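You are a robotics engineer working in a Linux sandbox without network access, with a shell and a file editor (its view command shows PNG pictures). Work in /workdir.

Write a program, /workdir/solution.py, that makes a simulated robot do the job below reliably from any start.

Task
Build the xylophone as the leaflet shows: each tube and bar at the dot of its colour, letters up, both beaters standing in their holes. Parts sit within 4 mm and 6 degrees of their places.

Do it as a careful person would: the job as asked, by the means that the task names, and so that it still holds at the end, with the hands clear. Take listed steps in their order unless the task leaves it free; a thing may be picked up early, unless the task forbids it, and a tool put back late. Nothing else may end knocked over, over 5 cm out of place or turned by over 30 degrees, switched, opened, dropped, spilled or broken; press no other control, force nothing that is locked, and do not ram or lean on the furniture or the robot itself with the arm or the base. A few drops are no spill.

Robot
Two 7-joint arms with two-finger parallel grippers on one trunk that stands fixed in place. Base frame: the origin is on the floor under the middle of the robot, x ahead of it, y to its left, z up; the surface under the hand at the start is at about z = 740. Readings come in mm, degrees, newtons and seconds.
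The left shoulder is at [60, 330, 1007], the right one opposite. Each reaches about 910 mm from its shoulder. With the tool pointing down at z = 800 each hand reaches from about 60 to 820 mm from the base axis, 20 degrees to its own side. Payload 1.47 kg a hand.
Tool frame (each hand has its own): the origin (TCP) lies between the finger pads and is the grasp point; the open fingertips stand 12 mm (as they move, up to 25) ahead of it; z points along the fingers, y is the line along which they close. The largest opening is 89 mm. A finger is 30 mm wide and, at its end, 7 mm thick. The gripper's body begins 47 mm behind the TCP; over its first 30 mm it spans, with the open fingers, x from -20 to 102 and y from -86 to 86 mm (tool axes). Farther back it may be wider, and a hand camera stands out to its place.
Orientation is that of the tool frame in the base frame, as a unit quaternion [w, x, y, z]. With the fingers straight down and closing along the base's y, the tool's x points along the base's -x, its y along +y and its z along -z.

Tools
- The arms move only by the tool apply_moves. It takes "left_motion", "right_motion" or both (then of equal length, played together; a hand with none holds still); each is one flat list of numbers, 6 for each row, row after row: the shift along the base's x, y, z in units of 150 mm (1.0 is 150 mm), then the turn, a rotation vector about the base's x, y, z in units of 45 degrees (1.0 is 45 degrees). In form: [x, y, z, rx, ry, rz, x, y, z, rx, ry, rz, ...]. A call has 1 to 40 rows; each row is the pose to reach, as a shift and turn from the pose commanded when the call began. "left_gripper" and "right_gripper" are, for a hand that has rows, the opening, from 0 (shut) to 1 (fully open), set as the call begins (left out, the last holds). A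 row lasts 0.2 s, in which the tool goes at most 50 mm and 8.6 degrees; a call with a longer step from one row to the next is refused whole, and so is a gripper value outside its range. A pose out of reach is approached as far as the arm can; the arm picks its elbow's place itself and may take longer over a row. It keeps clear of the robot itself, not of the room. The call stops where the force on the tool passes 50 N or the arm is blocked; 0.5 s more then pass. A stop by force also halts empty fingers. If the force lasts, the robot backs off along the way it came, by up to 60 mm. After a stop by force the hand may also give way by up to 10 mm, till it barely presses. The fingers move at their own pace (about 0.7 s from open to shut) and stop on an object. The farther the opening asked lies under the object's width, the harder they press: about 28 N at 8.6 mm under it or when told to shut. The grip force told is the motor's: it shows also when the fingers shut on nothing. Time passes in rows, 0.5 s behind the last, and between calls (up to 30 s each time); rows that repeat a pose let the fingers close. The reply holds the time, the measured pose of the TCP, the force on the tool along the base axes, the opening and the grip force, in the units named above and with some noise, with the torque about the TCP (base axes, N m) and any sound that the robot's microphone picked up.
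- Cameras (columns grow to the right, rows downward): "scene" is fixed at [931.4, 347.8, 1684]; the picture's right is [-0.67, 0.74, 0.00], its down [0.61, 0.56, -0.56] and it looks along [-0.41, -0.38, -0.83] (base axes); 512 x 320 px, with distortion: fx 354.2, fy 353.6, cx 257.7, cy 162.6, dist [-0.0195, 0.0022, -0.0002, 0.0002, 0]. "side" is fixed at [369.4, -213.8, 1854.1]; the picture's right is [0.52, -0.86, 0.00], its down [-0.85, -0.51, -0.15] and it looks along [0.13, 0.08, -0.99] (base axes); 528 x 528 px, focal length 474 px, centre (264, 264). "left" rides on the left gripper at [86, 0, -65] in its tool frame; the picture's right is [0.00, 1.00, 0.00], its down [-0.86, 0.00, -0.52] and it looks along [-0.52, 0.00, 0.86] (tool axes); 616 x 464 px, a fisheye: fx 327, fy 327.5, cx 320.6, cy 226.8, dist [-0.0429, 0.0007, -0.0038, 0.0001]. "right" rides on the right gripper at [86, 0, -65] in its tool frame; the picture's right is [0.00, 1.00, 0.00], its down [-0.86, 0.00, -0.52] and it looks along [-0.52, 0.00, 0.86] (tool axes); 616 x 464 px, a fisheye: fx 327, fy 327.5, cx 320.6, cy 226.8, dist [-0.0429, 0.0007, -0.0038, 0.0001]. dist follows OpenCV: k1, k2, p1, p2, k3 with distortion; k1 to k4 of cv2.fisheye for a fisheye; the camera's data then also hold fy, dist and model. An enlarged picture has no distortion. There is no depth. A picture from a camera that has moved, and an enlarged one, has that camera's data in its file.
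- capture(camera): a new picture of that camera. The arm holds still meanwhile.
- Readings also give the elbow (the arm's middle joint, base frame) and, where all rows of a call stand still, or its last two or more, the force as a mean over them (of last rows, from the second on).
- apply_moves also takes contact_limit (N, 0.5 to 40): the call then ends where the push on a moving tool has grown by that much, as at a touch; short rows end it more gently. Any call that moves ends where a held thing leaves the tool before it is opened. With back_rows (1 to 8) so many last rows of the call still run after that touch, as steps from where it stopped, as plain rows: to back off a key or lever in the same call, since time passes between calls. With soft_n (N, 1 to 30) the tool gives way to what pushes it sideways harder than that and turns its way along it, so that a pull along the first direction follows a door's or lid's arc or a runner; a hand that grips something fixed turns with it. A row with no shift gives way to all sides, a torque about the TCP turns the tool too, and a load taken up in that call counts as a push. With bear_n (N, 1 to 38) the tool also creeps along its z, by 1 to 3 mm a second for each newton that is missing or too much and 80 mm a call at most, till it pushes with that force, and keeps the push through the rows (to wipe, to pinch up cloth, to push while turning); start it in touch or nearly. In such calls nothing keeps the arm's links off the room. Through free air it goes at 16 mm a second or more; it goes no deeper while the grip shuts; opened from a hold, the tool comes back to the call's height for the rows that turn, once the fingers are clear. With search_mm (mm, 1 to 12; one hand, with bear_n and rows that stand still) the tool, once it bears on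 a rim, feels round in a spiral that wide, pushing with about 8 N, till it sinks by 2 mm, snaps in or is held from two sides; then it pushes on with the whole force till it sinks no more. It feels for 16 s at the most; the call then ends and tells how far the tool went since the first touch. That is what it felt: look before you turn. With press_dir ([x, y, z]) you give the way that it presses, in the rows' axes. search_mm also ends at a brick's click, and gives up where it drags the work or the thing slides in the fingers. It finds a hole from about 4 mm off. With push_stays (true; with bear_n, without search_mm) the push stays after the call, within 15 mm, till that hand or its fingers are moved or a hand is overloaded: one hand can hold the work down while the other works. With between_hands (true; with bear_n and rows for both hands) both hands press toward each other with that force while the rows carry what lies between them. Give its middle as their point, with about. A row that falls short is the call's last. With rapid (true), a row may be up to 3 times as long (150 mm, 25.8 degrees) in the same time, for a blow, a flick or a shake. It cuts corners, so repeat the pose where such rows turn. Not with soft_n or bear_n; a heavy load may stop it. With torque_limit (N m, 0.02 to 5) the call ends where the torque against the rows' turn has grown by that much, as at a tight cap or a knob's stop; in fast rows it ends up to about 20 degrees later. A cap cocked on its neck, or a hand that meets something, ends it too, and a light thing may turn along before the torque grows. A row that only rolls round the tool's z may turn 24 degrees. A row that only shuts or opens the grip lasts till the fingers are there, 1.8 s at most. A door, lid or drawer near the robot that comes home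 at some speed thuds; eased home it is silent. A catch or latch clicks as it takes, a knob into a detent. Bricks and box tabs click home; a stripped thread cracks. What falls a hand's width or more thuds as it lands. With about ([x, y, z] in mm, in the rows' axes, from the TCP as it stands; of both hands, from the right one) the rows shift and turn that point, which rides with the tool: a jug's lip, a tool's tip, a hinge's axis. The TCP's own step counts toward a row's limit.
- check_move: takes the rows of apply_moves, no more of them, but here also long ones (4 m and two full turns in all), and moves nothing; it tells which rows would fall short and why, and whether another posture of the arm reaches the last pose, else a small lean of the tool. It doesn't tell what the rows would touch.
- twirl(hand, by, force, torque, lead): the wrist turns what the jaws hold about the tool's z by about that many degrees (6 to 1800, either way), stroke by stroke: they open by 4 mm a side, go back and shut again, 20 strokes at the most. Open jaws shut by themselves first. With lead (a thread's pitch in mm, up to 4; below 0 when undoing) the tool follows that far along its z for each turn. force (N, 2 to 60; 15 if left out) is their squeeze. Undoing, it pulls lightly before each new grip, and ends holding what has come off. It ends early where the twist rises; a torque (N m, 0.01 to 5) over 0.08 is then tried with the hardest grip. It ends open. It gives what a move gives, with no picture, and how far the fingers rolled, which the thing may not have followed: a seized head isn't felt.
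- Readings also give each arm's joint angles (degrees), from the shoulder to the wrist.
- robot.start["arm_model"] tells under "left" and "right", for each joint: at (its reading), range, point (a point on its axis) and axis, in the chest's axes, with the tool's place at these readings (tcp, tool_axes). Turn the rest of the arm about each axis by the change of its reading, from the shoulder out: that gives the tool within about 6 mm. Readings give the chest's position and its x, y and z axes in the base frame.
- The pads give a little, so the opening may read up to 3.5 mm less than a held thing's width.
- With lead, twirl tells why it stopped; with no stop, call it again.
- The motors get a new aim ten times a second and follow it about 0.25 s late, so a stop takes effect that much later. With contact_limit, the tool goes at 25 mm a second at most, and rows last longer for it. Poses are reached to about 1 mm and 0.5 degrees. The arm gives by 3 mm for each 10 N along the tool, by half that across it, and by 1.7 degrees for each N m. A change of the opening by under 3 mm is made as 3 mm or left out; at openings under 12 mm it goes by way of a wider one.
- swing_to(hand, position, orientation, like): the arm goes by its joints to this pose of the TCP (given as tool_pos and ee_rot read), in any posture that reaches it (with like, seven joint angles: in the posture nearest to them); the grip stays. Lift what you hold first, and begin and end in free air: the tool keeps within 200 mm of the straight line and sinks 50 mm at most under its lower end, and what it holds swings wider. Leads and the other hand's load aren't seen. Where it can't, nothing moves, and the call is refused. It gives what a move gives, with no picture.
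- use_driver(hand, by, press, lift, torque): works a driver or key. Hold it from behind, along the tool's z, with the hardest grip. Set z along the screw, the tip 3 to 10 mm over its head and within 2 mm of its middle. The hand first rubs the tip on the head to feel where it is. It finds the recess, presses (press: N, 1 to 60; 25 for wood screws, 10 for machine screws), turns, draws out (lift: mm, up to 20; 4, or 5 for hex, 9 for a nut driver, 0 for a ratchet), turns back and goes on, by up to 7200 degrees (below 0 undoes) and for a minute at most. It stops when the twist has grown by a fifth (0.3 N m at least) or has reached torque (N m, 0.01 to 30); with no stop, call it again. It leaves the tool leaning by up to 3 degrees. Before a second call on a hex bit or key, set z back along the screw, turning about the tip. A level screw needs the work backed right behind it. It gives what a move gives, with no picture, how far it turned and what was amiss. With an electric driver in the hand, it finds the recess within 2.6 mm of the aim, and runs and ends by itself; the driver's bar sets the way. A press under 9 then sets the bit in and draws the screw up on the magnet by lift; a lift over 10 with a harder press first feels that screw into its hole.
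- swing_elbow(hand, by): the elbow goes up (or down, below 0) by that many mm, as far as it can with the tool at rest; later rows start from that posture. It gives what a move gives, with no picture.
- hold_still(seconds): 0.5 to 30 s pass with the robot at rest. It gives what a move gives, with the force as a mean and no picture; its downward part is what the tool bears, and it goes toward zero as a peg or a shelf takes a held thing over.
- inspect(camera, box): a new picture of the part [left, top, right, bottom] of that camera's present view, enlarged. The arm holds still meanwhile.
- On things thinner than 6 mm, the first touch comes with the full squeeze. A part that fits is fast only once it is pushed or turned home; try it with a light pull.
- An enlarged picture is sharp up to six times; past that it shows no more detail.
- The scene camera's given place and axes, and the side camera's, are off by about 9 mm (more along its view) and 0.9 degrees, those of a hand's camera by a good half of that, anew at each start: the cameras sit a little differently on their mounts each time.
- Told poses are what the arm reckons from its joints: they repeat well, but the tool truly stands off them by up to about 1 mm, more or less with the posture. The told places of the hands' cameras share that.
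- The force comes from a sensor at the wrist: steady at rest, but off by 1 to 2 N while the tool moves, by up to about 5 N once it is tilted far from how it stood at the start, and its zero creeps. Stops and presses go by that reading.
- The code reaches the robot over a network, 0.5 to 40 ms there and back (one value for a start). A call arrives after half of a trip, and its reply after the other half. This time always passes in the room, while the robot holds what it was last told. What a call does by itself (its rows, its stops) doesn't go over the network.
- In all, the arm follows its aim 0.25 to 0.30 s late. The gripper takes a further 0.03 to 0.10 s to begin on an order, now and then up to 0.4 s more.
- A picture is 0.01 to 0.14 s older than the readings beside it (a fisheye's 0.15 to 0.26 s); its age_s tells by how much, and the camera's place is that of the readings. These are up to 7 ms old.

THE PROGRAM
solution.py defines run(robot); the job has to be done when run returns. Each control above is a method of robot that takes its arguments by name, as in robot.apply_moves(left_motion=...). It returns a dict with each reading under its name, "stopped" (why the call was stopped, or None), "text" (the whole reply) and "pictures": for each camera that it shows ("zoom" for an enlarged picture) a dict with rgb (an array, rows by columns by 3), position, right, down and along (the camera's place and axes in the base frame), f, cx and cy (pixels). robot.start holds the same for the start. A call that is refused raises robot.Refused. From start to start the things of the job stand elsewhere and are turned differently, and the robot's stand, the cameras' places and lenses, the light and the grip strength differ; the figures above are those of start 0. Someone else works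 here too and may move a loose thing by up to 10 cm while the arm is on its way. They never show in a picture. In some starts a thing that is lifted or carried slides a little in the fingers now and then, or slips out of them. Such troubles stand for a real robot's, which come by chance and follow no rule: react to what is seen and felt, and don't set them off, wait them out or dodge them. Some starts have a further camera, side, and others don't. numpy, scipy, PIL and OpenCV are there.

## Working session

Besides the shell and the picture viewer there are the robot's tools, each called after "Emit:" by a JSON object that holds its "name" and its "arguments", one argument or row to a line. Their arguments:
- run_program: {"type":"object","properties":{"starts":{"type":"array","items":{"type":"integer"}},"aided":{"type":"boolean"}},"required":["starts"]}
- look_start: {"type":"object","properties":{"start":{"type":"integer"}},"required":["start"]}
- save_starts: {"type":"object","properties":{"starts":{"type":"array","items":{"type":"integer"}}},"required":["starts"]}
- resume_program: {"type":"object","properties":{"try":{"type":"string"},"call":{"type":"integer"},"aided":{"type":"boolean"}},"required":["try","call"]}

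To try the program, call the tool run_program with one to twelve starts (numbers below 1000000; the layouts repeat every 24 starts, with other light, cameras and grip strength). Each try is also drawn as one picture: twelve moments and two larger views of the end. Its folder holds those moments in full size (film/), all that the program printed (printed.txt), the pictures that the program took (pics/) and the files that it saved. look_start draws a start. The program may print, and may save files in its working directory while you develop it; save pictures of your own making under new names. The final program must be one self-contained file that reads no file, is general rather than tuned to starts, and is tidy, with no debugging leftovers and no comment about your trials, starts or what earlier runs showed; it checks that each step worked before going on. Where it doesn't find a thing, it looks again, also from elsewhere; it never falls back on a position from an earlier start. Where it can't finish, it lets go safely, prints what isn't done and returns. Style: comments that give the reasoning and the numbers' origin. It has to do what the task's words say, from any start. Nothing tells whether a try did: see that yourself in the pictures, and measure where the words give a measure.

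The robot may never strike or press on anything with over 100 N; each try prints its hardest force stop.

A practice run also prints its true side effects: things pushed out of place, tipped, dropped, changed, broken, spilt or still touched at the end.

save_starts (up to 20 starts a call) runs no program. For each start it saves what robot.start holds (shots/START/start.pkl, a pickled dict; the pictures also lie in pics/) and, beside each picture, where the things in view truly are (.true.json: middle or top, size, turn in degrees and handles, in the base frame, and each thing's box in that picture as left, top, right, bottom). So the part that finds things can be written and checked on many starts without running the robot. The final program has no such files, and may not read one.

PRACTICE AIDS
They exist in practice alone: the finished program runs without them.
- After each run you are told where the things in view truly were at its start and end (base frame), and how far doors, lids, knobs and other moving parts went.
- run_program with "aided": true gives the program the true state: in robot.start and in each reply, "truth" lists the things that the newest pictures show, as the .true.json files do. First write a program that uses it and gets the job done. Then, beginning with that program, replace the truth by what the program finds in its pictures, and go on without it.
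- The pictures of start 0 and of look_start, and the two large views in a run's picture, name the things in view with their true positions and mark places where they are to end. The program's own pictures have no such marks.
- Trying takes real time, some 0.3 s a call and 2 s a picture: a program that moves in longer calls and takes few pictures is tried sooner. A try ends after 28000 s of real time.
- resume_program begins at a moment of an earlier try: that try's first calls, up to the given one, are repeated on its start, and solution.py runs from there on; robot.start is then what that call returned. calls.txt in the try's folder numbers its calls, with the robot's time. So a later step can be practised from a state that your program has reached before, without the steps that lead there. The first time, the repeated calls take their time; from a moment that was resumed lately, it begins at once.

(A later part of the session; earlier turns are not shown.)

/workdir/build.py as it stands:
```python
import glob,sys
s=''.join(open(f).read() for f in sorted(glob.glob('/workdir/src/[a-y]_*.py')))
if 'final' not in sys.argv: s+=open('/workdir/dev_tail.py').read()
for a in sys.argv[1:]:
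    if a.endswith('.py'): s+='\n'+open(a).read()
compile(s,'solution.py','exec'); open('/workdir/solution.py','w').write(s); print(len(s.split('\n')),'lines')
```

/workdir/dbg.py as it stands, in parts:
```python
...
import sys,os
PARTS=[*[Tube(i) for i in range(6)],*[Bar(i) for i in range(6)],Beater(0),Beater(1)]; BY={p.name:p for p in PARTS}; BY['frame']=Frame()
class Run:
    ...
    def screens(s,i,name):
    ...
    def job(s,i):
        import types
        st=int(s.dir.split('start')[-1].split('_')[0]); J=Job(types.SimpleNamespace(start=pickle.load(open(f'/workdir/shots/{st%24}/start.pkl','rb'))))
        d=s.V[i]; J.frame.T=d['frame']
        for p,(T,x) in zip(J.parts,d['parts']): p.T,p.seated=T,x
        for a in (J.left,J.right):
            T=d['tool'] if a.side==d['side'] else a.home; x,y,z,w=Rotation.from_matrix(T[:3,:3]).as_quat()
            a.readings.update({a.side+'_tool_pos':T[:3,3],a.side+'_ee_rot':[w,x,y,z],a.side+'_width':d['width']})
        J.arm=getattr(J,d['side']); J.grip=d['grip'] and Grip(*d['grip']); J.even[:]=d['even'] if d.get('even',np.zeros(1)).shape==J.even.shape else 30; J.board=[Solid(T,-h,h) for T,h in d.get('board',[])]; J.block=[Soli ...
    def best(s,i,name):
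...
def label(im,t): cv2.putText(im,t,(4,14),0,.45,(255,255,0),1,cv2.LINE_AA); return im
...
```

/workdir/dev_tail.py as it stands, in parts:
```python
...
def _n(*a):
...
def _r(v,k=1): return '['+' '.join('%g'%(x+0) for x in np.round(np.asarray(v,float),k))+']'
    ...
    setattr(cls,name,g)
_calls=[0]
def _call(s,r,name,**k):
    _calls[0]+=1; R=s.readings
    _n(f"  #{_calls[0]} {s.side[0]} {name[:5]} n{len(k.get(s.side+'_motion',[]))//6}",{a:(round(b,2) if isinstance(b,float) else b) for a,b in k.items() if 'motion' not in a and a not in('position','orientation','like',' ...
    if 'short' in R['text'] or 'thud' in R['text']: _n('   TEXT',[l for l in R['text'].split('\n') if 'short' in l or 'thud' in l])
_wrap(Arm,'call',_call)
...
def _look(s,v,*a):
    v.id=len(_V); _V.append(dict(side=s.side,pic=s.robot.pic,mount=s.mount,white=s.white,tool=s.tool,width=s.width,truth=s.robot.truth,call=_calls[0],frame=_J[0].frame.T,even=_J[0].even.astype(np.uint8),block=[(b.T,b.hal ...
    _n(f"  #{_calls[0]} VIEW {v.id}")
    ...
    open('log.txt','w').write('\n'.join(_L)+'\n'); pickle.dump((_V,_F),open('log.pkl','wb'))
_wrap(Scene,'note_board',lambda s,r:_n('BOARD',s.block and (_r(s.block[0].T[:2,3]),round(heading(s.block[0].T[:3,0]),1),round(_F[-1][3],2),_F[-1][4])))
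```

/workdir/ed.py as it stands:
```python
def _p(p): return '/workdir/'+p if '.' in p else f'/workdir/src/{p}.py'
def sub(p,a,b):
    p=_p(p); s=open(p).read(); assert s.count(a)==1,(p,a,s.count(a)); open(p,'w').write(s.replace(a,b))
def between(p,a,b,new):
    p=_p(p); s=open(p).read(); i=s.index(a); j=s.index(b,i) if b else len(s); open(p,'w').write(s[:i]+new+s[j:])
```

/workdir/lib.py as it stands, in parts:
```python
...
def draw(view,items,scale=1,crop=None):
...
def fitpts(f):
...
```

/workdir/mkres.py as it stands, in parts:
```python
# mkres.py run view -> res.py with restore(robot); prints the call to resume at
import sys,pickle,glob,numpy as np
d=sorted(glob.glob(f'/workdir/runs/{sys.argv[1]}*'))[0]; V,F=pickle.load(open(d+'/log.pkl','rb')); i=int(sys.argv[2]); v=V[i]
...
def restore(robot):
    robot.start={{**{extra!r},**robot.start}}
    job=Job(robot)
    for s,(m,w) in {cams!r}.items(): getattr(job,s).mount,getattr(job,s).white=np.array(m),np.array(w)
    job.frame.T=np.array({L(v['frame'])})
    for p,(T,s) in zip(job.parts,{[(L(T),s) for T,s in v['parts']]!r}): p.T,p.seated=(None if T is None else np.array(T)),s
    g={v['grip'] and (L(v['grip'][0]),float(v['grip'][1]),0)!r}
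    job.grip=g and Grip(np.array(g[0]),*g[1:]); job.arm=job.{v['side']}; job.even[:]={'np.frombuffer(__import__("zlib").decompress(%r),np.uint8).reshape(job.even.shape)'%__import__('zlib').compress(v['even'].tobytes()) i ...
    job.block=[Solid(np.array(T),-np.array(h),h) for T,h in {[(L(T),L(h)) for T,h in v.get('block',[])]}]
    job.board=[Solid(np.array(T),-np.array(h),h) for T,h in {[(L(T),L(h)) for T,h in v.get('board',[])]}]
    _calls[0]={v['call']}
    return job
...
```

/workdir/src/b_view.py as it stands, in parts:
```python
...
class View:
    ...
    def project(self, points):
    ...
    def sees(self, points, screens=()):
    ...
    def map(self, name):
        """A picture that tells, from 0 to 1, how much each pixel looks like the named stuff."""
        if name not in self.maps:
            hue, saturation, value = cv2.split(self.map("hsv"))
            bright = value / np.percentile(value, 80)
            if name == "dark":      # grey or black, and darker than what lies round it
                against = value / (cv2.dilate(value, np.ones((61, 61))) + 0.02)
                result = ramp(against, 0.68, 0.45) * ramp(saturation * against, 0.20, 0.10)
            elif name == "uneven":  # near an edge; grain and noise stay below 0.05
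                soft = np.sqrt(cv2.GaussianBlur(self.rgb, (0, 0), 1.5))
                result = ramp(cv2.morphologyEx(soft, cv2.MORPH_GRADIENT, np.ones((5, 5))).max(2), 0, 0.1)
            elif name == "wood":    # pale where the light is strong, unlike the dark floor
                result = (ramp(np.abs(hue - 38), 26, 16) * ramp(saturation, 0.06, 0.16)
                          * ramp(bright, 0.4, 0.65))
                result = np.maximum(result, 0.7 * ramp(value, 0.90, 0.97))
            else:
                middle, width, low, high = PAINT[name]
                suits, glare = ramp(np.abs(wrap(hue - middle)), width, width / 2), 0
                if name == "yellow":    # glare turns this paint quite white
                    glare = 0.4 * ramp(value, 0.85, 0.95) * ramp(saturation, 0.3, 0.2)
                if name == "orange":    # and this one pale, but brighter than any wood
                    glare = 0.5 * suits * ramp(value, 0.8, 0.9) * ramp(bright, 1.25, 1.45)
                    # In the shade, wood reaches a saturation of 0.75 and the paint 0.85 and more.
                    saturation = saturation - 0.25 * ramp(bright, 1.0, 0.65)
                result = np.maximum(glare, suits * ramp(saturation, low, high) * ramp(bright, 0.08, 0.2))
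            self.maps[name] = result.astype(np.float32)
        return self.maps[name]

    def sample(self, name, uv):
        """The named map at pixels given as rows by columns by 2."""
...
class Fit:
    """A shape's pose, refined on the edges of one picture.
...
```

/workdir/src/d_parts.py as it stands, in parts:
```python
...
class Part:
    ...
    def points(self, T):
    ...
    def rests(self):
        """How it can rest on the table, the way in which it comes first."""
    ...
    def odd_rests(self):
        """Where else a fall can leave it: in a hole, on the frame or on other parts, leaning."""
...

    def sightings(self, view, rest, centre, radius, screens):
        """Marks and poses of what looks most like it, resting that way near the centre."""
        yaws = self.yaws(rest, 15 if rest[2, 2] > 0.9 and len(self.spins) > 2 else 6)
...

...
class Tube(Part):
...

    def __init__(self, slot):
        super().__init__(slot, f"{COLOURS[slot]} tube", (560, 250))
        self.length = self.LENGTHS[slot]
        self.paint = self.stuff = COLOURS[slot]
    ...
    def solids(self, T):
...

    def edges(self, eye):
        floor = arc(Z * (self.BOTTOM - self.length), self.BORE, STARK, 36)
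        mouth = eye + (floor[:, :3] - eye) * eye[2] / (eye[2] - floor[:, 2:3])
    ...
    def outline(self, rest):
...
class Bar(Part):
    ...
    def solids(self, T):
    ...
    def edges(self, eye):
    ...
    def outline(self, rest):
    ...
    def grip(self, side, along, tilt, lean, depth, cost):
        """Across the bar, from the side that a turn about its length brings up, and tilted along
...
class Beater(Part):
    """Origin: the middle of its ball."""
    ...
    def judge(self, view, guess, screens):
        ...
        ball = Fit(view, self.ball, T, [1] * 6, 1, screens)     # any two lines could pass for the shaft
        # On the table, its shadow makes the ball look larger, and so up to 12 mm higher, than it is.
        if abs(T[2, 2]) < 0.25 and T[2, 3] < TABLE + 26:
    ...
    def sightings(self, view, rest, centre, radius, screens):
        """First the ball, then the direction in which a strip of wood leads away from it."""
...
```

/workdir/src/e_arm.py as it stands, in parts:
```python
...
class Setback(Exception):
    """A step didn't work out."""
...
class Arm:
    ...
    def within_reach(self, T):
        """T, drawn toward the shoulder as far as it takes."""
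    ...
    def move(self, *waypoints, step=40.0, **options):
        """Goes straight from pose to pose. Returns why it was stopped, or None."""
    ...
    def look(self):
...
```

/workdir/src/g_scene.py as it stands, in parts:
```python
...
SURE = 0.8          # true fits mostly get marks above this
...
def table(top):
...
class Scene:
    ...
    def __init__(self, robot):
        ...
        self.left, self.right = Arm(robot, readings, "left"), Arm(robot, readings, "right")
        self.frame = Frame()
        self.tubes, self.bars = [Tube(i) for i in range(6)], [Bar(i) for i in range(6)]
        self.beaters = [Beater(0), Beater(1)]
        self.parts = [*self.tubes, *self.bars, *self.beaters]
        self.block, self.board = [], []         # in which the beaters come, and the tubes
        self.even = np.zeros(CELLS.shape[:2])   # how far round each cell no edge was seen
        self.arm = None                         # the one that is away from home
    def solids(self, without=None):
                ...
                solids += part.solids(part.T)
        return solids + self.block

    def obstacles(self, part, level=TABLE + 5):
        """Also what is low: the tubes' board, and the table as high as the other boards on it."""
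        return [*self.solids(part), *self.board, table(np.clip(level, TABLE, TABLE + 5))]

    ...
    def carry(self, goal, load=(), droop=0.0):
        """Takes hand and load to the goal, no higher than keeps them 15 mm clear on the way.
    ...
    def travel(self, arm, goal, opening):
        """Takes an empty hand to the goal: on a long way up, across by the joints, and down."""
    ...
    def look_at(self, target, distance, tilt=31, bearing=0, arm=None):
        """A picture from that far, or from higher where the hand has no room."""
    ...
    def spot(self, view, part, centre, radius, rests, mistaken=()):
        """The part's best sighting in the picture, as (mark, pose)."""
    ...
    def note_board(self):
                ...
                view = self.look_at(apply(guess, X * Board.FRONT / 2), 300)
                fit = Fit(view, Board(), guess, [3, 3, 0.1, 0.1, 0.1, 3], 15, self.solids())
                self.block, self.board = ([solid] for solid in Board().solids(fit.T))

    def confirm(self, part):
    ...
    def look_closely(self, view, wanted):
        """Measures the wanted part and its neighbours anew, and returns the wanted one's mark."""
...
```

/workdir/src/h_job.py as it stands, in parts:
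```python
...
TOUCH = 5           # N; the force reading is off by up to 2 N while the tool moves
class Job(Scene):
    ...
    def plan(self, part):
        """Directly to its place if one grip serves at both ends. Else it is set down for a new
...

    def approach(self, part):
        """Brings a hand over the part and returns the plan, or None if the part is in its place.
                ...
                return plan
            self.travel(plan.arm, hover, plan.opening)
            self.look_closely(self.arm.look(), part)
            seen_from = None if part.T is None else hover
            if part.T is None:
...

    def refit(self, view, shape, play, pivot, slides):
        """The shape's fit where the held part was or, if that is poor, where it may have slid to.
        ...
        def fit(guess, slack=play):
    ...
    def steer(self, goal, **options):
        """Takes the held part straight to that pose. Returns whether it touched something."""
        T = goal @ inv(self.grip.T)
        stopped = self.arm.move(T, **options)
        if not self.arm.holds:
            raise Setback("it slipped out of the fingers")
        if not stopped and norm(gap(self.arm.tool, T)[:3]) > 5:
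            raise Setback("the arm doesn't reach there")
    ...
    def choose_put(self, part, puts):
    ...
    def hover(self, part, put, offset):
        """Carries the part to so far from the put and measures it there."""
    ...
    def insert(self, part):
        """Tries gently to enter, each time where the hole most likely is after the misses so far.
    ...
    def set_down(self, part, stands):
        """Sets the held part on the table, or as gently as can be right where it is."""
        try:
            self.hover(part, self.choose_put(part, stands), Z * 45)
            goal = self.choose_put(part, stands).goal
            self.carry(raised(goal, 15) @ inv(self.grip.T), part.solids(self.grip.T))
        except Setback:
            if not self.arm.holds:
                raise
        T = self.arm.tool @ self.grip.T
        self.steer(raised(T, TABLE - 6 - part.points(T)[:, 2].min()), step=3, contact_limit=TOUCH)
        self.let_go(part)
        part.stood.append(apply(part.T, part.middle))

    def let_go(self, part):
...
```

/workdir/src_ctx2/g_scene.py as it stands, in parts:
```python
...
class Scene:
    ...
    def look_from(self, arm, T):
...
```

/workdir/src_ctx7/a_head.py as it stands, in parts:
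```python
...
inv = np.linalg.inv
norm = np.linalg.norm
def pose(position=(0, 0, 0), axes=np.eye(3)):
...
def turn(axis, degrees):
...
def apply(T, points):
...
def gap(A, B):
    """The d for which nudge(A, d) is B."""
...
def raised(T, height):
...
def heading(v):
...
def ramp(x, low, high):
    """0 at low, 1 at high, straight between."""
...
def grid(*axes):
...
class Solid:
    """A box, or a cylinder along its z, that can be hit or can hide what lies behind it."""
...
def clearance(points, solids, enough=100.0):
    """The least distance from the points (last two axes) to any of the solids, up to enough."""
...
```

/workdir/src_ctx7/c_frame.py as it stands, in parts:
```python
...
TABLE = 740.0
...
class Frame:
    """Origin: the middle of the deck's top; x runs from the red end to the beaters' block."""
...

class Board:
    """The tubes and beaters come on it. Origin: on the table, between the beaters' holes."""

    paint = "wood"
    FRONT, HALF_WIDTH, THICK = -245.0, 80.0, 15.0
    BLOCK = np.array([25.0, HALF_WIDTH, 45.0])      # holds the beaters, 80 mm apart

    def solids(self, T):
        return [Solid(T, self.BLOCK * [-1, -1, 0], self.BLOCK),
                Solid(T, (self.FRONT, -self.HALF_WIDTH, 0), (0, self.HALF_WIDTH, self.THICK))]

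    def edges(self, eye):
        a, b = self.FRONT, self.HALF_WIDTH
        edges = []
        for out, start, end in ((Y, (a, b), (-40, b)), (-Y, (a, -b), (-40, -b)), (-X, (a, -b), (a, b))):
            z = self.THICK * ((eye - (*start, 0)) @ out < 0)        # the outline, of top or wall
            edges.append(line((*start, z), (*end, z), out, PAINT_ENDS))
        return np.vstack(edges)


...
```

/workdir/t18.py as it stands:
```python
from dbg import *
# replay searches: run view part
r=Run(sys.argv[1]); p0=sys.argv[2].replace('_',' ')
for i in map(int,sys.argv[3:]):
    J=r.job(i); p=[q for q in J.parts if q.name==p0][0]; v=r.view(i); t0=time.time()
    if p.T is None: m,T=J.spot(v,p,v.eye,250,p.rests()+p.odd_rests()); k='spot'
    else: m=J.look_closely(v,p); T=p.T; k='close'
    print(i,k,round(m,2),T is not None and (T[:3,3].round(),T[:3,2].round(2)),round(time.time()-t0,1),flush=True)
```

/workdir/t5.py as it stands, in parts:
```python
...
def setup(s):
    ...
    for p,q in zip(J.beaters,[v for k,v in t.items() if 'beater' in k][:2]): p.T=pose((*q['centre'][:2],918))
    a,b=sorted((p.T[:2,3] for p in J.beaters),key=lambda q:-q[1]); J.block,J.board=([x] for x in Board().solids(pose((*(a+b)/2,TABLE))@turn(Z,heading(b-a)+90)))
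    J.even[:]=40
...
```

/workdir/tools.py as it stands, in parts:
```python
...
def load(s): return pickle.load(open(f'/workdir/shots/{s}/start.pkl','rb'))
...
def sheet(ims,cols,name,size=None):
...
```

View /workdir/v/am.png

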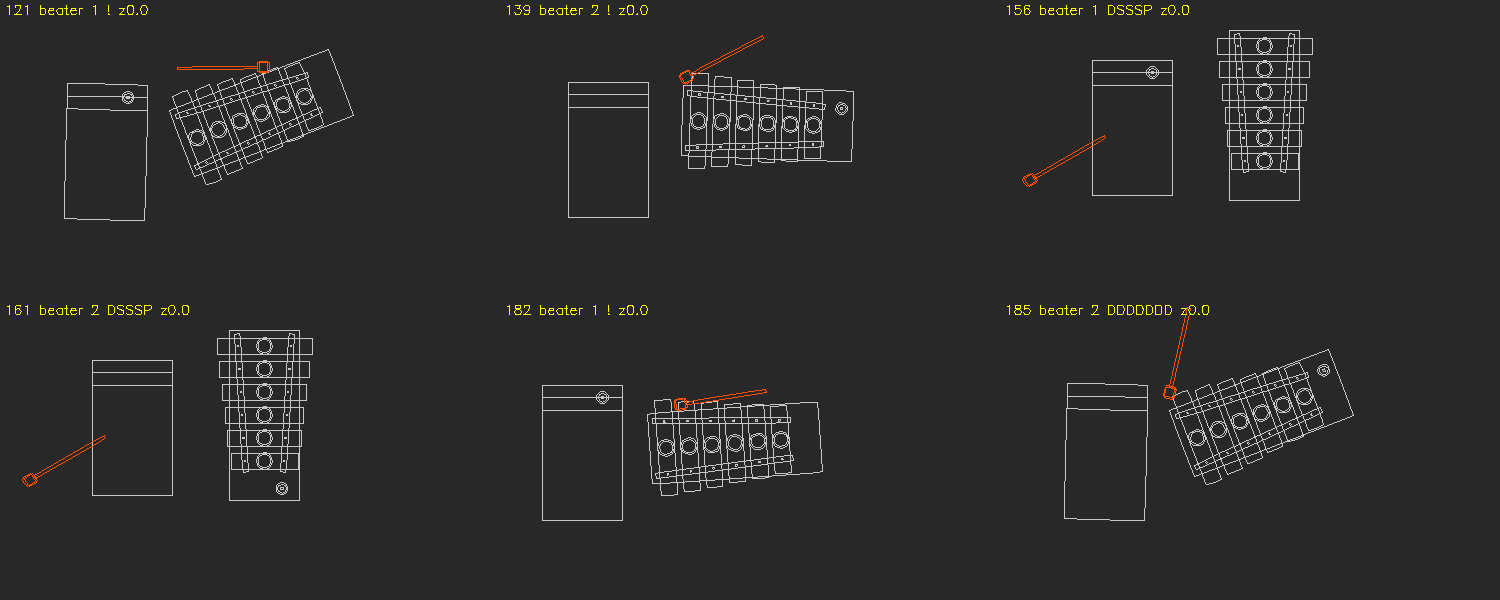

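```bash
cd /workdir; export OMP_NUM_THREADS=1; cat > /tmp/e.py <<'E'
import sys; sys.path.insert(0,'/workdir')
from ed import *
between('c_frame','class Board:','    def edges(self, eye):\n        a, b = self.FRONT','''class Board:
    """The tubes and beaters come on it. Origin: on the table, between the beaters' holes."""

    paint = "wood"
    FRONT, HALF_WIDTH, THICK = -245.0, 80.0, 15.0
    BLOCK = np.array([25.0, HALF_WIDTH, 45.0])      # holds the beaters, 80 mm apart

    def __init__(self):
        self.block, self.slab = [], []      # its two solids, once it is found

    def put(self, T):
        self.block = [Solid(T, self.BLOCK * [-1, -1, 0], self.BLOCK)]
        self.slab = [Solid(T, (self.FRONT, -self.HALF_WIDTH, 0), (0, self.HALF_WIDTH, self.THICK))]

    def level(self, point):
        """The height of the board or the table under the point."""
        return TABLE + self.THICK * (clearance(np.array([[*point[:2], TABLE + 5]]), self.slab) < 0)

''')
sub('d_parts','''    def __init__(self, slot):
        super().__init__(slot, f"beater {slot + 1}", (690, 280))
''','''    def __init__(self, slot, board):
        super().__init__(slot, f"beater {slot + 1}", (690, 280))
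        self.board = board
''')
between('d_parts','        # On the table, its shadow makes','    def sightings(self, view, rest, centre, radius, screens):\n        """First the ball','''        # Lying, its shadow makes the ball look larger, and so up to 12 mm higher, than it is.
        level = self.board.level(T[:3, 3])
        if abs(T[2, 2]) < 0.25 and T[2, 3] < level + 26:
            sight = (T[:3, 3] - view.eye) / (T[2, 3] - view.eye[2])
            lying = turn(Z, heading(T[:3, 2])) @ self.attitudes[1]
            guess = pose(T[:3, 3] + sight * (level + self.BALL - T[2, 3])) @ lying
            T = Fit(view, self, guess, [4, 4, 0.3, 0.3, 0.3, 4], 3, screens).T
        # It can't stand on its ball, which would roll away.
        return mark * ramp(ball.support * ball.count, 8, 20) * (T[2, 2] > -0.8), T

''')
sub('g_scene','''        self.frame = Frame()
''','''        self.frame, self.board = Frame(), Board()
''')
sub('g_scene','[Beater(0), Beater(1)]','[Beater(i, self.board) for i in range(2)]')
sub('g_scene','''        self.block, self.board = [], []         # in which the beaters come, and the tubes
''','')
sub('g_scene','return solids + self.block','return solids + self.board.block')
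sub('g_scene','*self.board, table(','*self.board.slab, table(')
sub('g_scene','''                fit = Fit(view, Board(), guess, [3, 3, 0.1, 0.1, 0.1, 3], 15, self.solids())
                self.block, self.board = ([solid] for solid in Board().solids(fit.T))
''','''                fit = Fit(view, self.board, guess, [3, 3, 0.1, 0.1, 0.1, 3], 15, self.solids())
                self.board.put(fit.T)
''')
sub('h_job','''    def approach(self, part):''','''    def look_from(self, hover, plan, part):
        """Measures the part from the hover. From there it may be hidden, or at the picture's
        edge; so if it isn't clear, a look from straight above is taken too."""
        self.travel(plan.arm, hover, plan.opening)
        known = part.T
        mark = self.look_closely(self.arm.look(), part)
        if mark < SURE and not part.seated:
            seen, part.T = part.T, known
            view = self.look_at(apply(known, part.middle), 200, arm=plan.arm)
            if self.look_closely(view, part) < mark and not part.seated:
                part.T = seen
            self.travel(plan.arm, hover, plan.opening)

    def approach(self, part):''')
sub('h_job','''            self.travel(plan.arm, hover, plan.opening)
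            self.look_closely(self.arm.look(), part)
            seen_from''','''            self.look_from(hover, plan, part)
            seen_from''')
sub('h_job','''        T = self.arm.tool @ self.grip.T
        self.steer(raised(T, TABLE - 6 - part.points(T)[:, 2].min()), step=3, contact_limit=TOUCH)
        self.let_go(part)
''','''        down = raised(arm.tool, TABLE - 6 - part.points(arm.tool @ self.grip.T)[:, 2].min())
        arm.move(arm.within_reach(down), step=3, contact_limit=TOUCH)
        self.feel_hold()
        self.let_go(part)
''')
sub('h_job','''        """Sets the held part on the table, or as gently as can be right where it is."""
        try:
            self.hover(part, self.choose_put(part, stands), Z * 45)
            goal = self.choose_put(part, stands).goal
            self.carry(raised(goal, 15) @ inv(self.grip.T), part.solids(self.grip.T))
        except Setback:
            if not self.arm.holds:
                raise
''','''        """Sets the held part on the table, or as gently as can be right where it is."""
        arm = self.arm
        with contextlib.suppress(Setback):
            self.hover(part, self.choose_put(part, stands), Z * 45)
            goal = self.choose_put(part, stands).goal
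            self.carry(raised(goal, 15) @ inv(self.grip.T), part.solids(self.grip.T))
        self.feel_hold()
''')
sub('h_job','''        stopped = self.arm.move(T, **options)
        if not self.arm.holds:
            raise Setback("it slipped out of the fingers")
''','''        stopped = self.arm.move(T, **options)
        self.feel_hold()
''')
sub('h_job','''        if not self.arm.holds:
            raise Setback("it slipped out of the fingers")
        if norm(gap(self.arm.tool, over)''','''        self.feel_hold()
        if norm(gap(self.arm.tool, over)''')
sub('h_job','''    def refit(self, view''','''    def feel_hold(self):
        if not self.arm.holds:
            raise Setback("it slipped out of the fingers")

    def refit(self, view''')
# dev tools
sub('dev_tail.py','for b in _J[0].block]','for b in _J[0].board.block]')
sub('dev_tail.py','for b in _J[0].board],parts','for b in _J[0].board.slab],parts')
sub('dev_tail.py',"_n('BOARD',s.block and (_r(s.block[0].T[:2,3]),round(heading(s.block[0].T[:3,0]),1)","_n('BOARD',s.board.block and (_r(s.board.block[0].T[:2,3]),round(heading(s.board.block[0].T[:3,0]),1)")
sub('dev_tail.py',"    _calls[0]+=1; R=s.readings\n","    _calls[0]+=1; R=s.readings\n    if _calls[0]>CAP[0] or _time.process_time()>CAP[1]: raise RuntimeError('development cap')\n")
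sub('dev_tail.py',"_calls=[0]\n","_calls=[0]; CAP=[1100,1000]\n")
sub('dbg.py','Beater(0),Beater(1)]','Beater(0,Board()),Beater(1,Board())]')
sub('dbg.py',"J.board=[Solid(T,-h,h) for T,h in d.get('board',[])]; J.block=[","J.board.slab=[Solid(T,-h,h) for T,h in d.get('board',[])]; J.board.block=[")
sub('mkres.py','job.board=[','job.board.slab=[')
sub('mkres.py','job.block=[','job.board.block=[')
sub('t5.py',"J.block,J.board=([x] for x in Board().solids(pose((*(a+b)/2,TABLE))@turn(Z,heading(b-a)+90)))","J.board.put(pose((*(a+b)/2,TABLE))@turn(Z,heading(b-a)+90))")
s=open('/workdir/t10.py').read().replace('J.board','J.board.slab'); open('/workdir/t10.py','w').write(s)
E
python3 /tmp/e.py; python3 t18.py 019_start58 beater_1 108 109 110 111 112 113 115 118; python3 t18.py 019_start58 beater_2 163 245 260 355 389; python3 t18.py 019_start62 orange_tube 23 30 38;  python3 t18.py 019_start58 orange_bar 74 75 77
```

```text
108 spot 0.86 (array([667., 310., 767.]), array([-0.11,  0.99,  0.05])) 20.4
109 close 0.85 (array([665., 308., 767.]), array([-0.1 ,  0.99,  0.05])) 2.3
110 close 0.75 (array([666., 307., 767.]), array([-0.01,  1.  ,  0.05])) 11.9
111 close 0.66 (array([666., 310., 767.]), array([-0.09,  0.99,  0.05])) 4.0
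112 close 0.89 (array([668., 307., 767.]), array([-0.09,  0.99,  0.05])) 1.8
113 close 0.32 False 2.2
115 close 0.9 (array([665., 308., 767.]), array([-0.1 ,  0.99,  0.05])) 0.1
118 close 0.9 (array([666., 308., 767.]), array([-0.1 ,  0.99,  0.05])) 0.1
163 close 0.75 (array([690., 153., 752.]), array([0.98, 0.19, 0.05])) 14.0
245 close 0.0 False 0.4
260 close 0.77 (array([701., 150., 773.]), array([-0.65, -0.74,  0.17])) 8.1
355 close 0.0 False 1.7
389 close 0.0 False 0.9
23 spot 0.9 (array([685., 347., 822.]), array([-0., -0.,  1.])) 0.3
30 close 0.96 (array([685., 345., 822.]), array([-0., -0.,  1.])) 5.8
38 close 0.91 (array([685., 346., 823.]), array([-0.,  0.,  1.])) 6.0
74 spot 0.75 (array([652.,  89., 860.]), array([-0.6 ,  0.78,  0.2 ])) 32.5
75 spot 0.85 (array([831.,  54., 838.]), array([ 0.82, -0.24,  0.52])) 30.8
77 close 0.22 False 1.3
```

```bash
cd /workdir; export OMP_NUM_THREADS=1; grep -n "SPOT v7[4-9]\|close v7[4-9]\|SPOT v8[0-4]\|close v8[0-5]" runs/019_start58/log.txt | cut -c1-120; cat > t32.py <<'E'
from dbg import *
r=Run('019_start58'); ims=[]
for i in (74,75):
    J=r.job(i); p=J.bars[1]; v=r.view(i); m,T=J.spot(v,p,v.eye,250,p.rests()+p.odd_rests())
    f=Fit(v,p,T,[.01]*6,1,J.solids(p)); ims.append(label(draw(v,fitpts(f)),f'{i} {m:.2f}'))
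    ims.append(cv2.cvtColor((v.map('orange')*255).astype(np.uint8),cv2.COLOR_GRAY2RGB))
    print([q for q in v.d['truth'] if q['name']=='orange bar'])
sheet(ims,2,'a')
E
python3 t32.py
```

```text
517: SPOT v75 orange bar 0.86 [444 243 833] err[-194 156 -53] tilt62/7
522: close v76 0.68 [548 122 842] err[-102 36 -44] tilt65/7
528: close v77 0.83 [668 251 778] err[30 164 -102] tilt116/7
534: close v78 0.52 False 
535: SPOT v75 orange bar 0.69 [422 283 811] err[-223 191 -76] tilt47/7
541: close v79 0.19 False 
546: SPOT v80 orange bar 0.61 [844 -29 810] err[198 -112 -78] tilt38/7
551: close v81 0.64 [730 13 761] err[80 -73 -121] tilt100/7
557: close v82 0.42 False 
558: SPOT v80 orange bar 0.52 [831 -2 840] err[184 -84 -46] tilt60/7
563: SPOT v83 orange bar 0.94 [642 88 891] err[-2 0 1] tilt6/7
568: close v84 0.75 [642 87 890] err[-3 0 0] tilt4/7
573: close v85 0.85 [644 88 890] err[-1 0 0] tilt8/7
[{'name': 'orange bar', 'centre': [644.0, 87.0, 883.0], 'size': [32.0, 179.0, 14.0], 'yaw': -53.0, 'tilt': 7, 'foot_top_z': [868.0, 899.0]}]
[{'name': 'orange bar', 'centre': [644.0, 87.0, 883.0], 'size': [32.0, 179.0, 14.0], 'yaw': -53.0, 'tilt': 7, 'foot_top_z': [868.0, 899.0]}]
```

View /workdir/v/a.png

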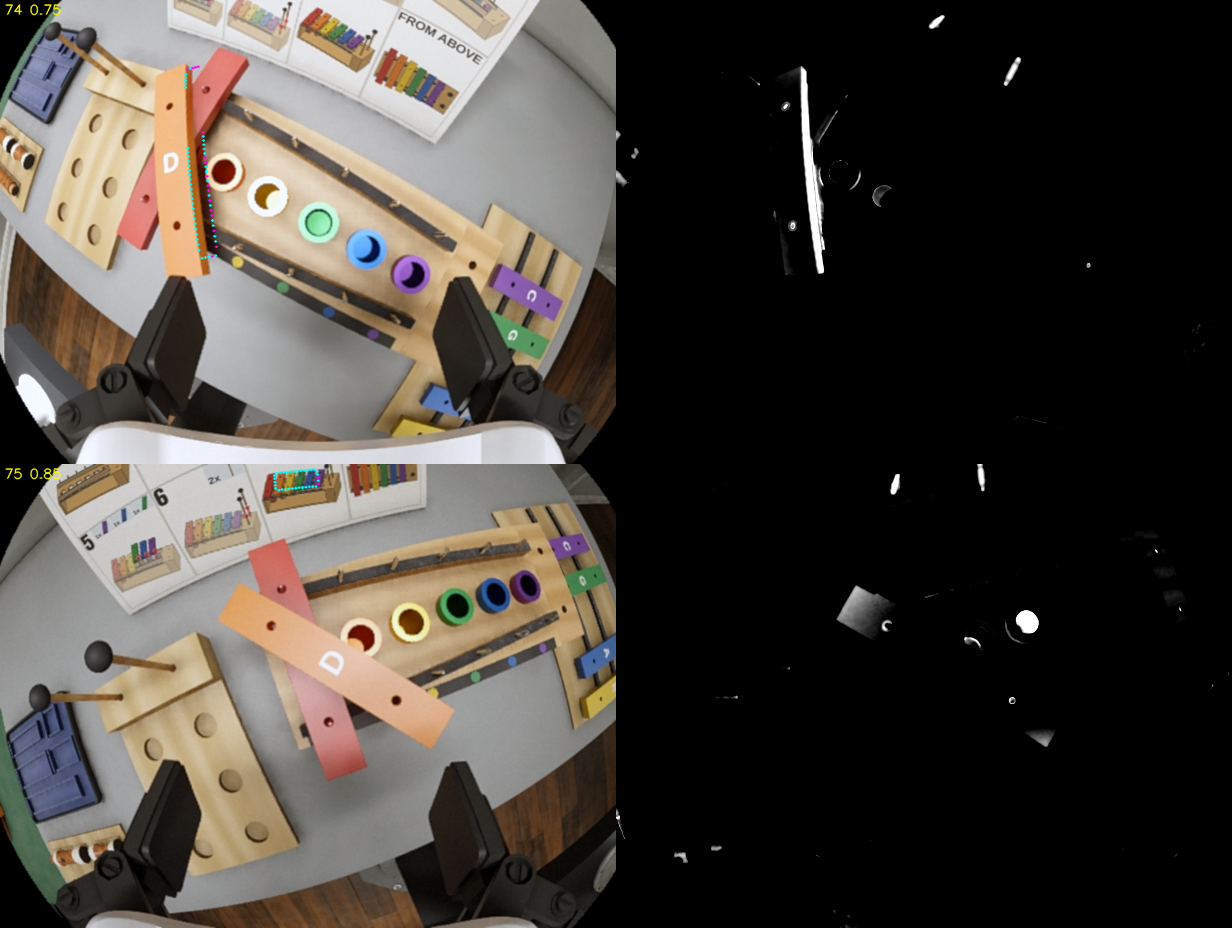

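```bash
cd /workdir; export OMP_NUM_THREADS=1; cat > t33.py <<'E'
from dbg import *
for d in sorted(glob.glob('runs/01[6-9]*')):
    name=os.path.basename(d); r=Run(name); W=[];O=[]
    for i,x in enumerate(r.V[:130]):
        if x['frame'] is None or x['pic'].get('model')!='fisheye' or i%2: continue
        v=r.view(i); p80=np.percentile(v.map('hsv')[...,2],80)
        if i<12:
            P=apply(x['frame'],np.vstack([grid(np.arange(-160,115,11),[-22,22],[0]),grid([128,145,162],[-60,-15,15,60],[0])])); P=P[v.sees(P,r.screens(i,'')[1:])]
            if len(P): h=v.sample('hsv',v.project(P)[None])[0]; W.append(np.c_[h,h[:,2]/p80])
        T=x['parts'][7][0]
        if T is not None and T[2,2]>.8 and (x['parts'][7][1] or i<45):
            P=apply(T,PARTS[7].outline(T)[0]); P=P[v.sees(P,r.screens(i,'orange bar'))]
            if len(P): h=v.sample('hsv',v.project(P)[None])[0]; O.append(np.c_[h,h[:,2]/p80])
    W=np.vstack(W); W=W[W[:,3]>.9]; O=np.vstack(O); O=O[(O[:,1]<.55)&(O[:,3]>.9)&(O[:,1]>.15)]
    f=lambda a,k=0:np.percentile(a,[5,50,95]).round(k) if len(a) else '-'
    print(name[:3]+name[9:],'wood hue',f(W[:,0]),'sat',f(W[:,1],2),'val',f(W[:,2],2),'| pale orange',len(O),f(O[:,0]),f(O[:,1],2),f(O[:,2],2))
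E
python3 t33.py
```

```text
01624 wood hue [33. 35. 36.] sat [0.27 0.35 0.48] val [0.62 0.71 0.84] | pale orange 25 [23. 26. 29.] [0.32 0.47 0.55] [0.67 0.91 0.93]
01625 wood hue [34. 37. 38.] sat [0.18 0.31 0.45] val [0.61 0.81 0.85] | pale orange 19 [25. 28. 30.] [0.36 0.46 0.55] [0.77 0.83 0.88]
01630 wood hue [33. 35. 38.] sat [0.26 0.35 0.49] val [0.52 0.7  0.8 ] | pale orange 24 [23. 26. 30.] [0.33 0.45 0.55] [0.69 0.84 0.91]
01634 wood hue [33. 35. 37.] sat [0.25 0.33 0.44] val [0.62 0.74 0.81] | pale orange 15 [23. 26. 29.] [0.32 0.41 0.54] [0.82 0.84 0.87]
01635 wood hue [32. 35. 38.] sat [0.23 0.35 0.49] val [0.51 0.66 0.77] | pale orange 7 [23. 23. 26.] [0.41 0.49 0.54] [0.67 0.7  0.74]
01639 wood hue [33. 35. 36.] sat [0.28 0.35 0.47] val [0.55 0.66 0.73] | pale orange 10 [24. 26. 27.] [0.39 0.47 0.53] [0.64 0.77 0.78]
01645 wood hue [32. 35. 36.] sat [0.26 0.38 0.48] val [0.52 0.62 0.77] | pale orange 5 [22. 23. 25.] [0.43 0.48 0.53] [0.65 0.67 0.68]
01647 wood hue [34. 36. 38.] sat [0.22 0.33 0.48] val [0.62 0.78 0.85] | pale orange 26 [26. 28. 30.] [0.32 0.43 0.52] [0.59 0.81 0.88]
01726 wood hue [32. 35. 36.] sat [0.2  0.32 0.4 ] val [0.61 0.86 0.96] | pale orange 7 [22. 26. 29.] [0.42 0.52 0.54] [0.65 0.89 0.91]
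01736 wood hue [33. 37. 39.] sat [0.21 0.28 0.4 ] val [0.67 0.79 0.88] | pale orange 74 [23. 30. 31.] [0.21 0.48 0.54] [0.7  0.82 0.88]
01737 wood hue [33. 39. 54.] sat [0.19 0.3  0.44] val [0.59 0.96 0.96] | pale orange 10 [28. 31. 38.] [0.39 0.46 0.54] [0.84 0.96 0.96]
01738 wood hue [36. 38. 53.] sat [0.07 0.23 0.39] val [0.71 0.92 0.94] | pale orange 7 [27. 31. 32.] [0.33 0.5  0.54] [0.69 0.84 0.91]
01743 wood hue [33. 36. 37.] sat [0.15 0.26 0.36] val [0.72 0.87 0.91] | pale orange 72 [26. 30. 34.] [0.24 0.44 0.54] [0.85 0.88 0.95]
01759 wood hue [33. 35. 36.] sat [0.22 0.33 0.41] val [0.61 0.72 0.8 ] | pale orange 3 [25. 26. 28.] [0.45 0.47 0.52] [0.79 0.81 0.82]
01842 wood hue [33. 36. 38.] sat [0.18 0.28 0.41] val [0.7  0.84 0.91] | pale orange 65 [24. 29. 31.] [0.29 0.49 0.55] [0.82 0.85 0.93]
01844 wood hue [31. 34. 36.] sat [0.2  0.27 0.39] val [0.56 0.79 0.9 ] | pale orange 11 [25. 28. 29.] [0.44 0.49 0.52] [0.73 0.76 0.82]
01858 wood hue [34. 37. 52.] sat [0.15 0.23 0.43] val [0.72 0.93 0.96] | pale orange 145 [24. 31. 39.] [0.19 0.38 0.47] [0.85 0.96 0.96]
01861 wood hue [33. 35. 37.] sat [0.27 0.36 0.45] val [0.62 0.74 0.83] | pale orange 12 [23. 26. 28.] [0.41 0.48 0.54] [0.65 0.75 0.81]
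01862 wood hue [34. 36. 38.] sat [0.23 0.37 0.48] val [0.56 0.64 0.71] | pale orange 4 [26. 27. 35.] [0.46 0.48 0.49] [0.47 0.67 0.7 ]
01871 wood hue [32. 35. 36.] sat [0.25 0.35 0.43] val [0.62 0.71 0.83] | pale orange 0 - - -
01944 wood hue [32. 34. 36.] sat [0.2  0.28 0.4 ] val [0.56 0.79 0.9 ] | pale orange 19 [23. 28. 29.] [0.31 0.47 0.54] [0.77 0.81 0.86]
01958 wood hue [34. 37. 54.] sat [0.14 0.23 0.43] val [0.71 0.93 0.96] | pale orange 83 [26. 31. 38.] [0.22 0.4  0.53] [0.86 0.96 0.96]
01962 wood hue [33. 36. 38.] sat [0.25 0.37 0.48] val [0.56 0.65 0.71] | pale orange 5 [23. 24. 27.] [0.37 0.46 0.51] [0.53 0.57 0.66]
01971 wood hue [32. 35. 36.] sat [0.25 0.35 0.43] val [0.61 0.72 0.83] | pale orange 33 [22. 26. 28.] [0.36 0.48 0.54] [0.72 0.8  0.85]
```

```bash
cd /workdir; export OMP_NUM_THREADS=1; cat > /tmp/e.py <<'E'
import sys; sys.path.insert(0,'/workdir')
from ed import *
sub('b_view','''                    # In the shade, wood reaches a saturation of 0.75 and the paint 0.85 and more.
                    saturation = saturation - 0.25 * ramp(bright, 1.0, 0.65)
''','''                    # In the shade, wood reaches a saturation of 0.75 and the paint 0.85 and more.
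                    # In the light, wood has a hue above 33 and the paint, however pale, below 31.
                    lit = ramp(bright, 0.65, 1.0)
                    saturation = saturation - 0.25 * (1 - lit) + 0.25 * lit * ramp(hue, 34, 26)
''')
E
python3 /tmp/e.py; cp new.pkl old.pkl; (python3 t30.py orange new.pkl; python3 - <<'E'
import pickle,numpy as np
a=pickle.load(open('old.pkl','rb')); b=pickle.load(open('new.pkl','rb'))
up=[];dn=[]
for k in a:
    d=b[k][0]-a[k][0]
    if abs(d)>.05: print(k[0][:3]+k[0][9:],*k[1:4],np.array(k[4]),round(a[k][0],2),round(b[k][0],2))
E
) > o1.txt & python3 t32.py > o2.txt; wait; cat o1.txt
```

```text
401
01624 6 orange bar spot [ 744. -377.  766.] 0.89 0.98
01624 43 orange bar close [ 743. -377.  765.] 0.9 1.0
01630 26 orange tube close [473.   8. 757.] 0.82 0.89
01630 67 orange bar close [ 757. -332.  768.] 0.9 1.0
01630 181 orange bar spot [641.  61. 873.] 0.88 1.0
01630 181 orange bar close [641.  61. 873.] 0.88 1.0
01635 42 orange bar close [ 813. -255.  766.] 0.95 1.0
01635 121 orange bar close [559.  45. 872.] 0.87 0.98
01647 109 orange bar spot [628.  75. 853.] 0.32 0.47
01647 109 orange bar close [628.  75. 853.] 0.32 0.47
01647 112 orange bar close [764. -22. 872.] 0.87 0.97
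01738 71 orange bar close [ 837. -166.  762.] 0.9 0.97
01738 132 orange bar close [ 829. -185.  755.] 0.88 1.0
01738 142 orange bar close [ 838. -185.  755.] 0.37 0.73
01738 144 orange bar close [ 806. -187.  754.] 0.95 1.0
01738 152 orange bar close [ 804. -185.  754.] 0.92 0.98
01842 44 orange bar close [ 773. -178.  763.] 0.79 0.96
01858 54 orange bar close [ 810. -366.  756.] 0.91 0.97
01862 122 orange bar close [ 813. -158.  764.] 0.86 0.96
01871 56 orange bar spot [577. 106. 868.] 0.09 0.22
01871 56 orange bar close [577. 106. 868.] 0.09 0.22
01958 32 orange tube spot [533. 139. 758.] 0.83 0.88
01958 32 orange tube close [533. 139. 758.] 0.83 0.88
01958 80 orange bar spot [844. -29. 810.] 0.47 0.6
01958 84 orange bar close [642.  87. 890.] 0.68 0.93
01958 85 orange bar close [644.  88. 890.] 0.85 0.96
01962 51 orange tube spot [517. 642. 756.] 0.65 0.52
01962 53 orange tube spot [517. 728. 756.] 0.61 0.54
01962 53 orange tube close [517. 728. 756.] 0.61 0.54
01962 51 orange tube spot [574. 128. 780.] 0.09 0.17
01962 152 orange bar close [ 814. -159.  762.] 0.89 0.96
```

View /workdir/v/a.png

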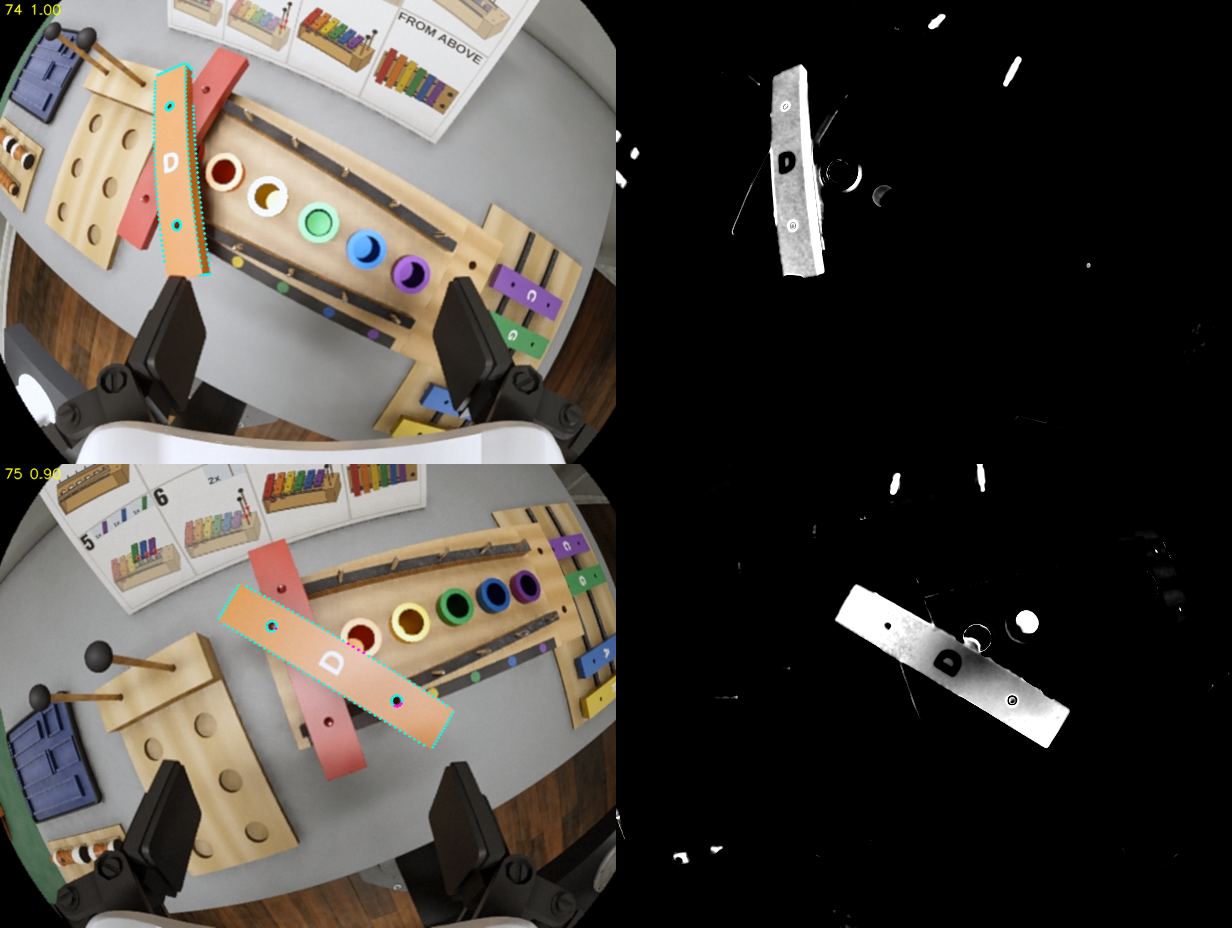

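```bash
cd /workdir; python3 build.py final; python3 -m pyflakes solution.py 2>&1 | head; python3 - <<'E'
import re,ast,collections
s=open('solution.py').read()
t=ast.parse(s)
names=collections.Counter(re.findall(r'[A-Za-z_]\w*',s))
defs=set()
for n in ast.walk(t):
    if isinstance(n,(ast.FunctionDef,ast.ClassDef)): defs.add(n.name)
    if isinstance(n,ast.Name) and isinstance(n.ctx,ast.Store): defs.add(n.id)
    if isinstance(n,ast.Attribute) and isinstance(n.ctx,ast.Store): defs.add(n.attr)
    if isinstance(n,ast.arg): defs.add(n.arg)
print([d for d in defs if names[d]<2])
for f in ast.walk(t):
    if isinstance(f,ast.FunctionDef):
        st={n.id for n in ast.walk(f) if isinstance(n,ast.Name) and isinstance(n.ctx,ast.Store)}|{a.arg for a in f.args.args}
        ld={n.id for n in ast.walk(f) if isinstance(n,ast.Name) and isinstance(n.ctx,ast.Load)}
        u=st-ld-{'self','_'}
        if u: print(f.name,u)
L=[len(l) for l in s.split('\n')]
print({k:sum(x>k for x in L) for k in (100,105,110,120)})
for i,l in enumerate(s.split('\n')):
    if len(l)>108: print(i+1,len(l),l.strip()[:90])
E
```

```text
1999 lines
python3.13: No module named pyflakes
[]
scan {'score'}
right_way {'view', 'screens'}
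{100: 68, 105: 20, 110: 7, 120: 1}
611 109 return shares.pop(self.stuff) - max(shares.values()) / 2        # in the shade, yellow is 
705 111 edges = [rim(eye, self.COLLAR, 0, 1, 48), flanks(eye, self.COLLAR, -self.COLLAR_HEIGHT, 0,
932 110 ways = scan(view, layers, (x, y), 0, np.arange(0, 360, 1.5), 2, 3) if rest[2, 2] < 0.99 el
933 112 sightings += [self.judge(view, pose((x, y, 0)) @ turn(Z, way[-1]) @ start, screens) for wa
1276 122 if arm.strain(pose(shift) @ T) < np.inf and arm.room([pose(shift * t) @ T for t in (0.3, 0
1286 109 shifts.append(((50 - gaps(shift).mean()) / 2 + outlying / 5 + distance / 20 + 10 * again, 
1288 117 for yaw, tilt, lean in itertools.product(along + np.arange(0, 360, 30), (0, 31, 50, -20), 
1295 112 if least < np.inf and arm.room([T], 0, solids) > 2 and arm.room([backed(T, HOVER)], 14, so
1485 111 return (screens[0].distance(T[:3, 3]) > 0 and clearance(points, [*screens, table(TABLE + 2
1545 110 mark, part.T = self.spot(view, part, view.eye, 250, part.rests() + part.odd_rests(), mista
1725 109 if not arm.holds or not -8 < arm.width - plan.grip.span < max(8, plan.opening - plan.grip.
1873 113 off, across = norm(spots, axis=1) / part.clearance, spots @ self.arm.tool[:3, 1] / part.cl
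```

```bash
cd /workdir; python3 build.py
```

```text
2081 lines
```

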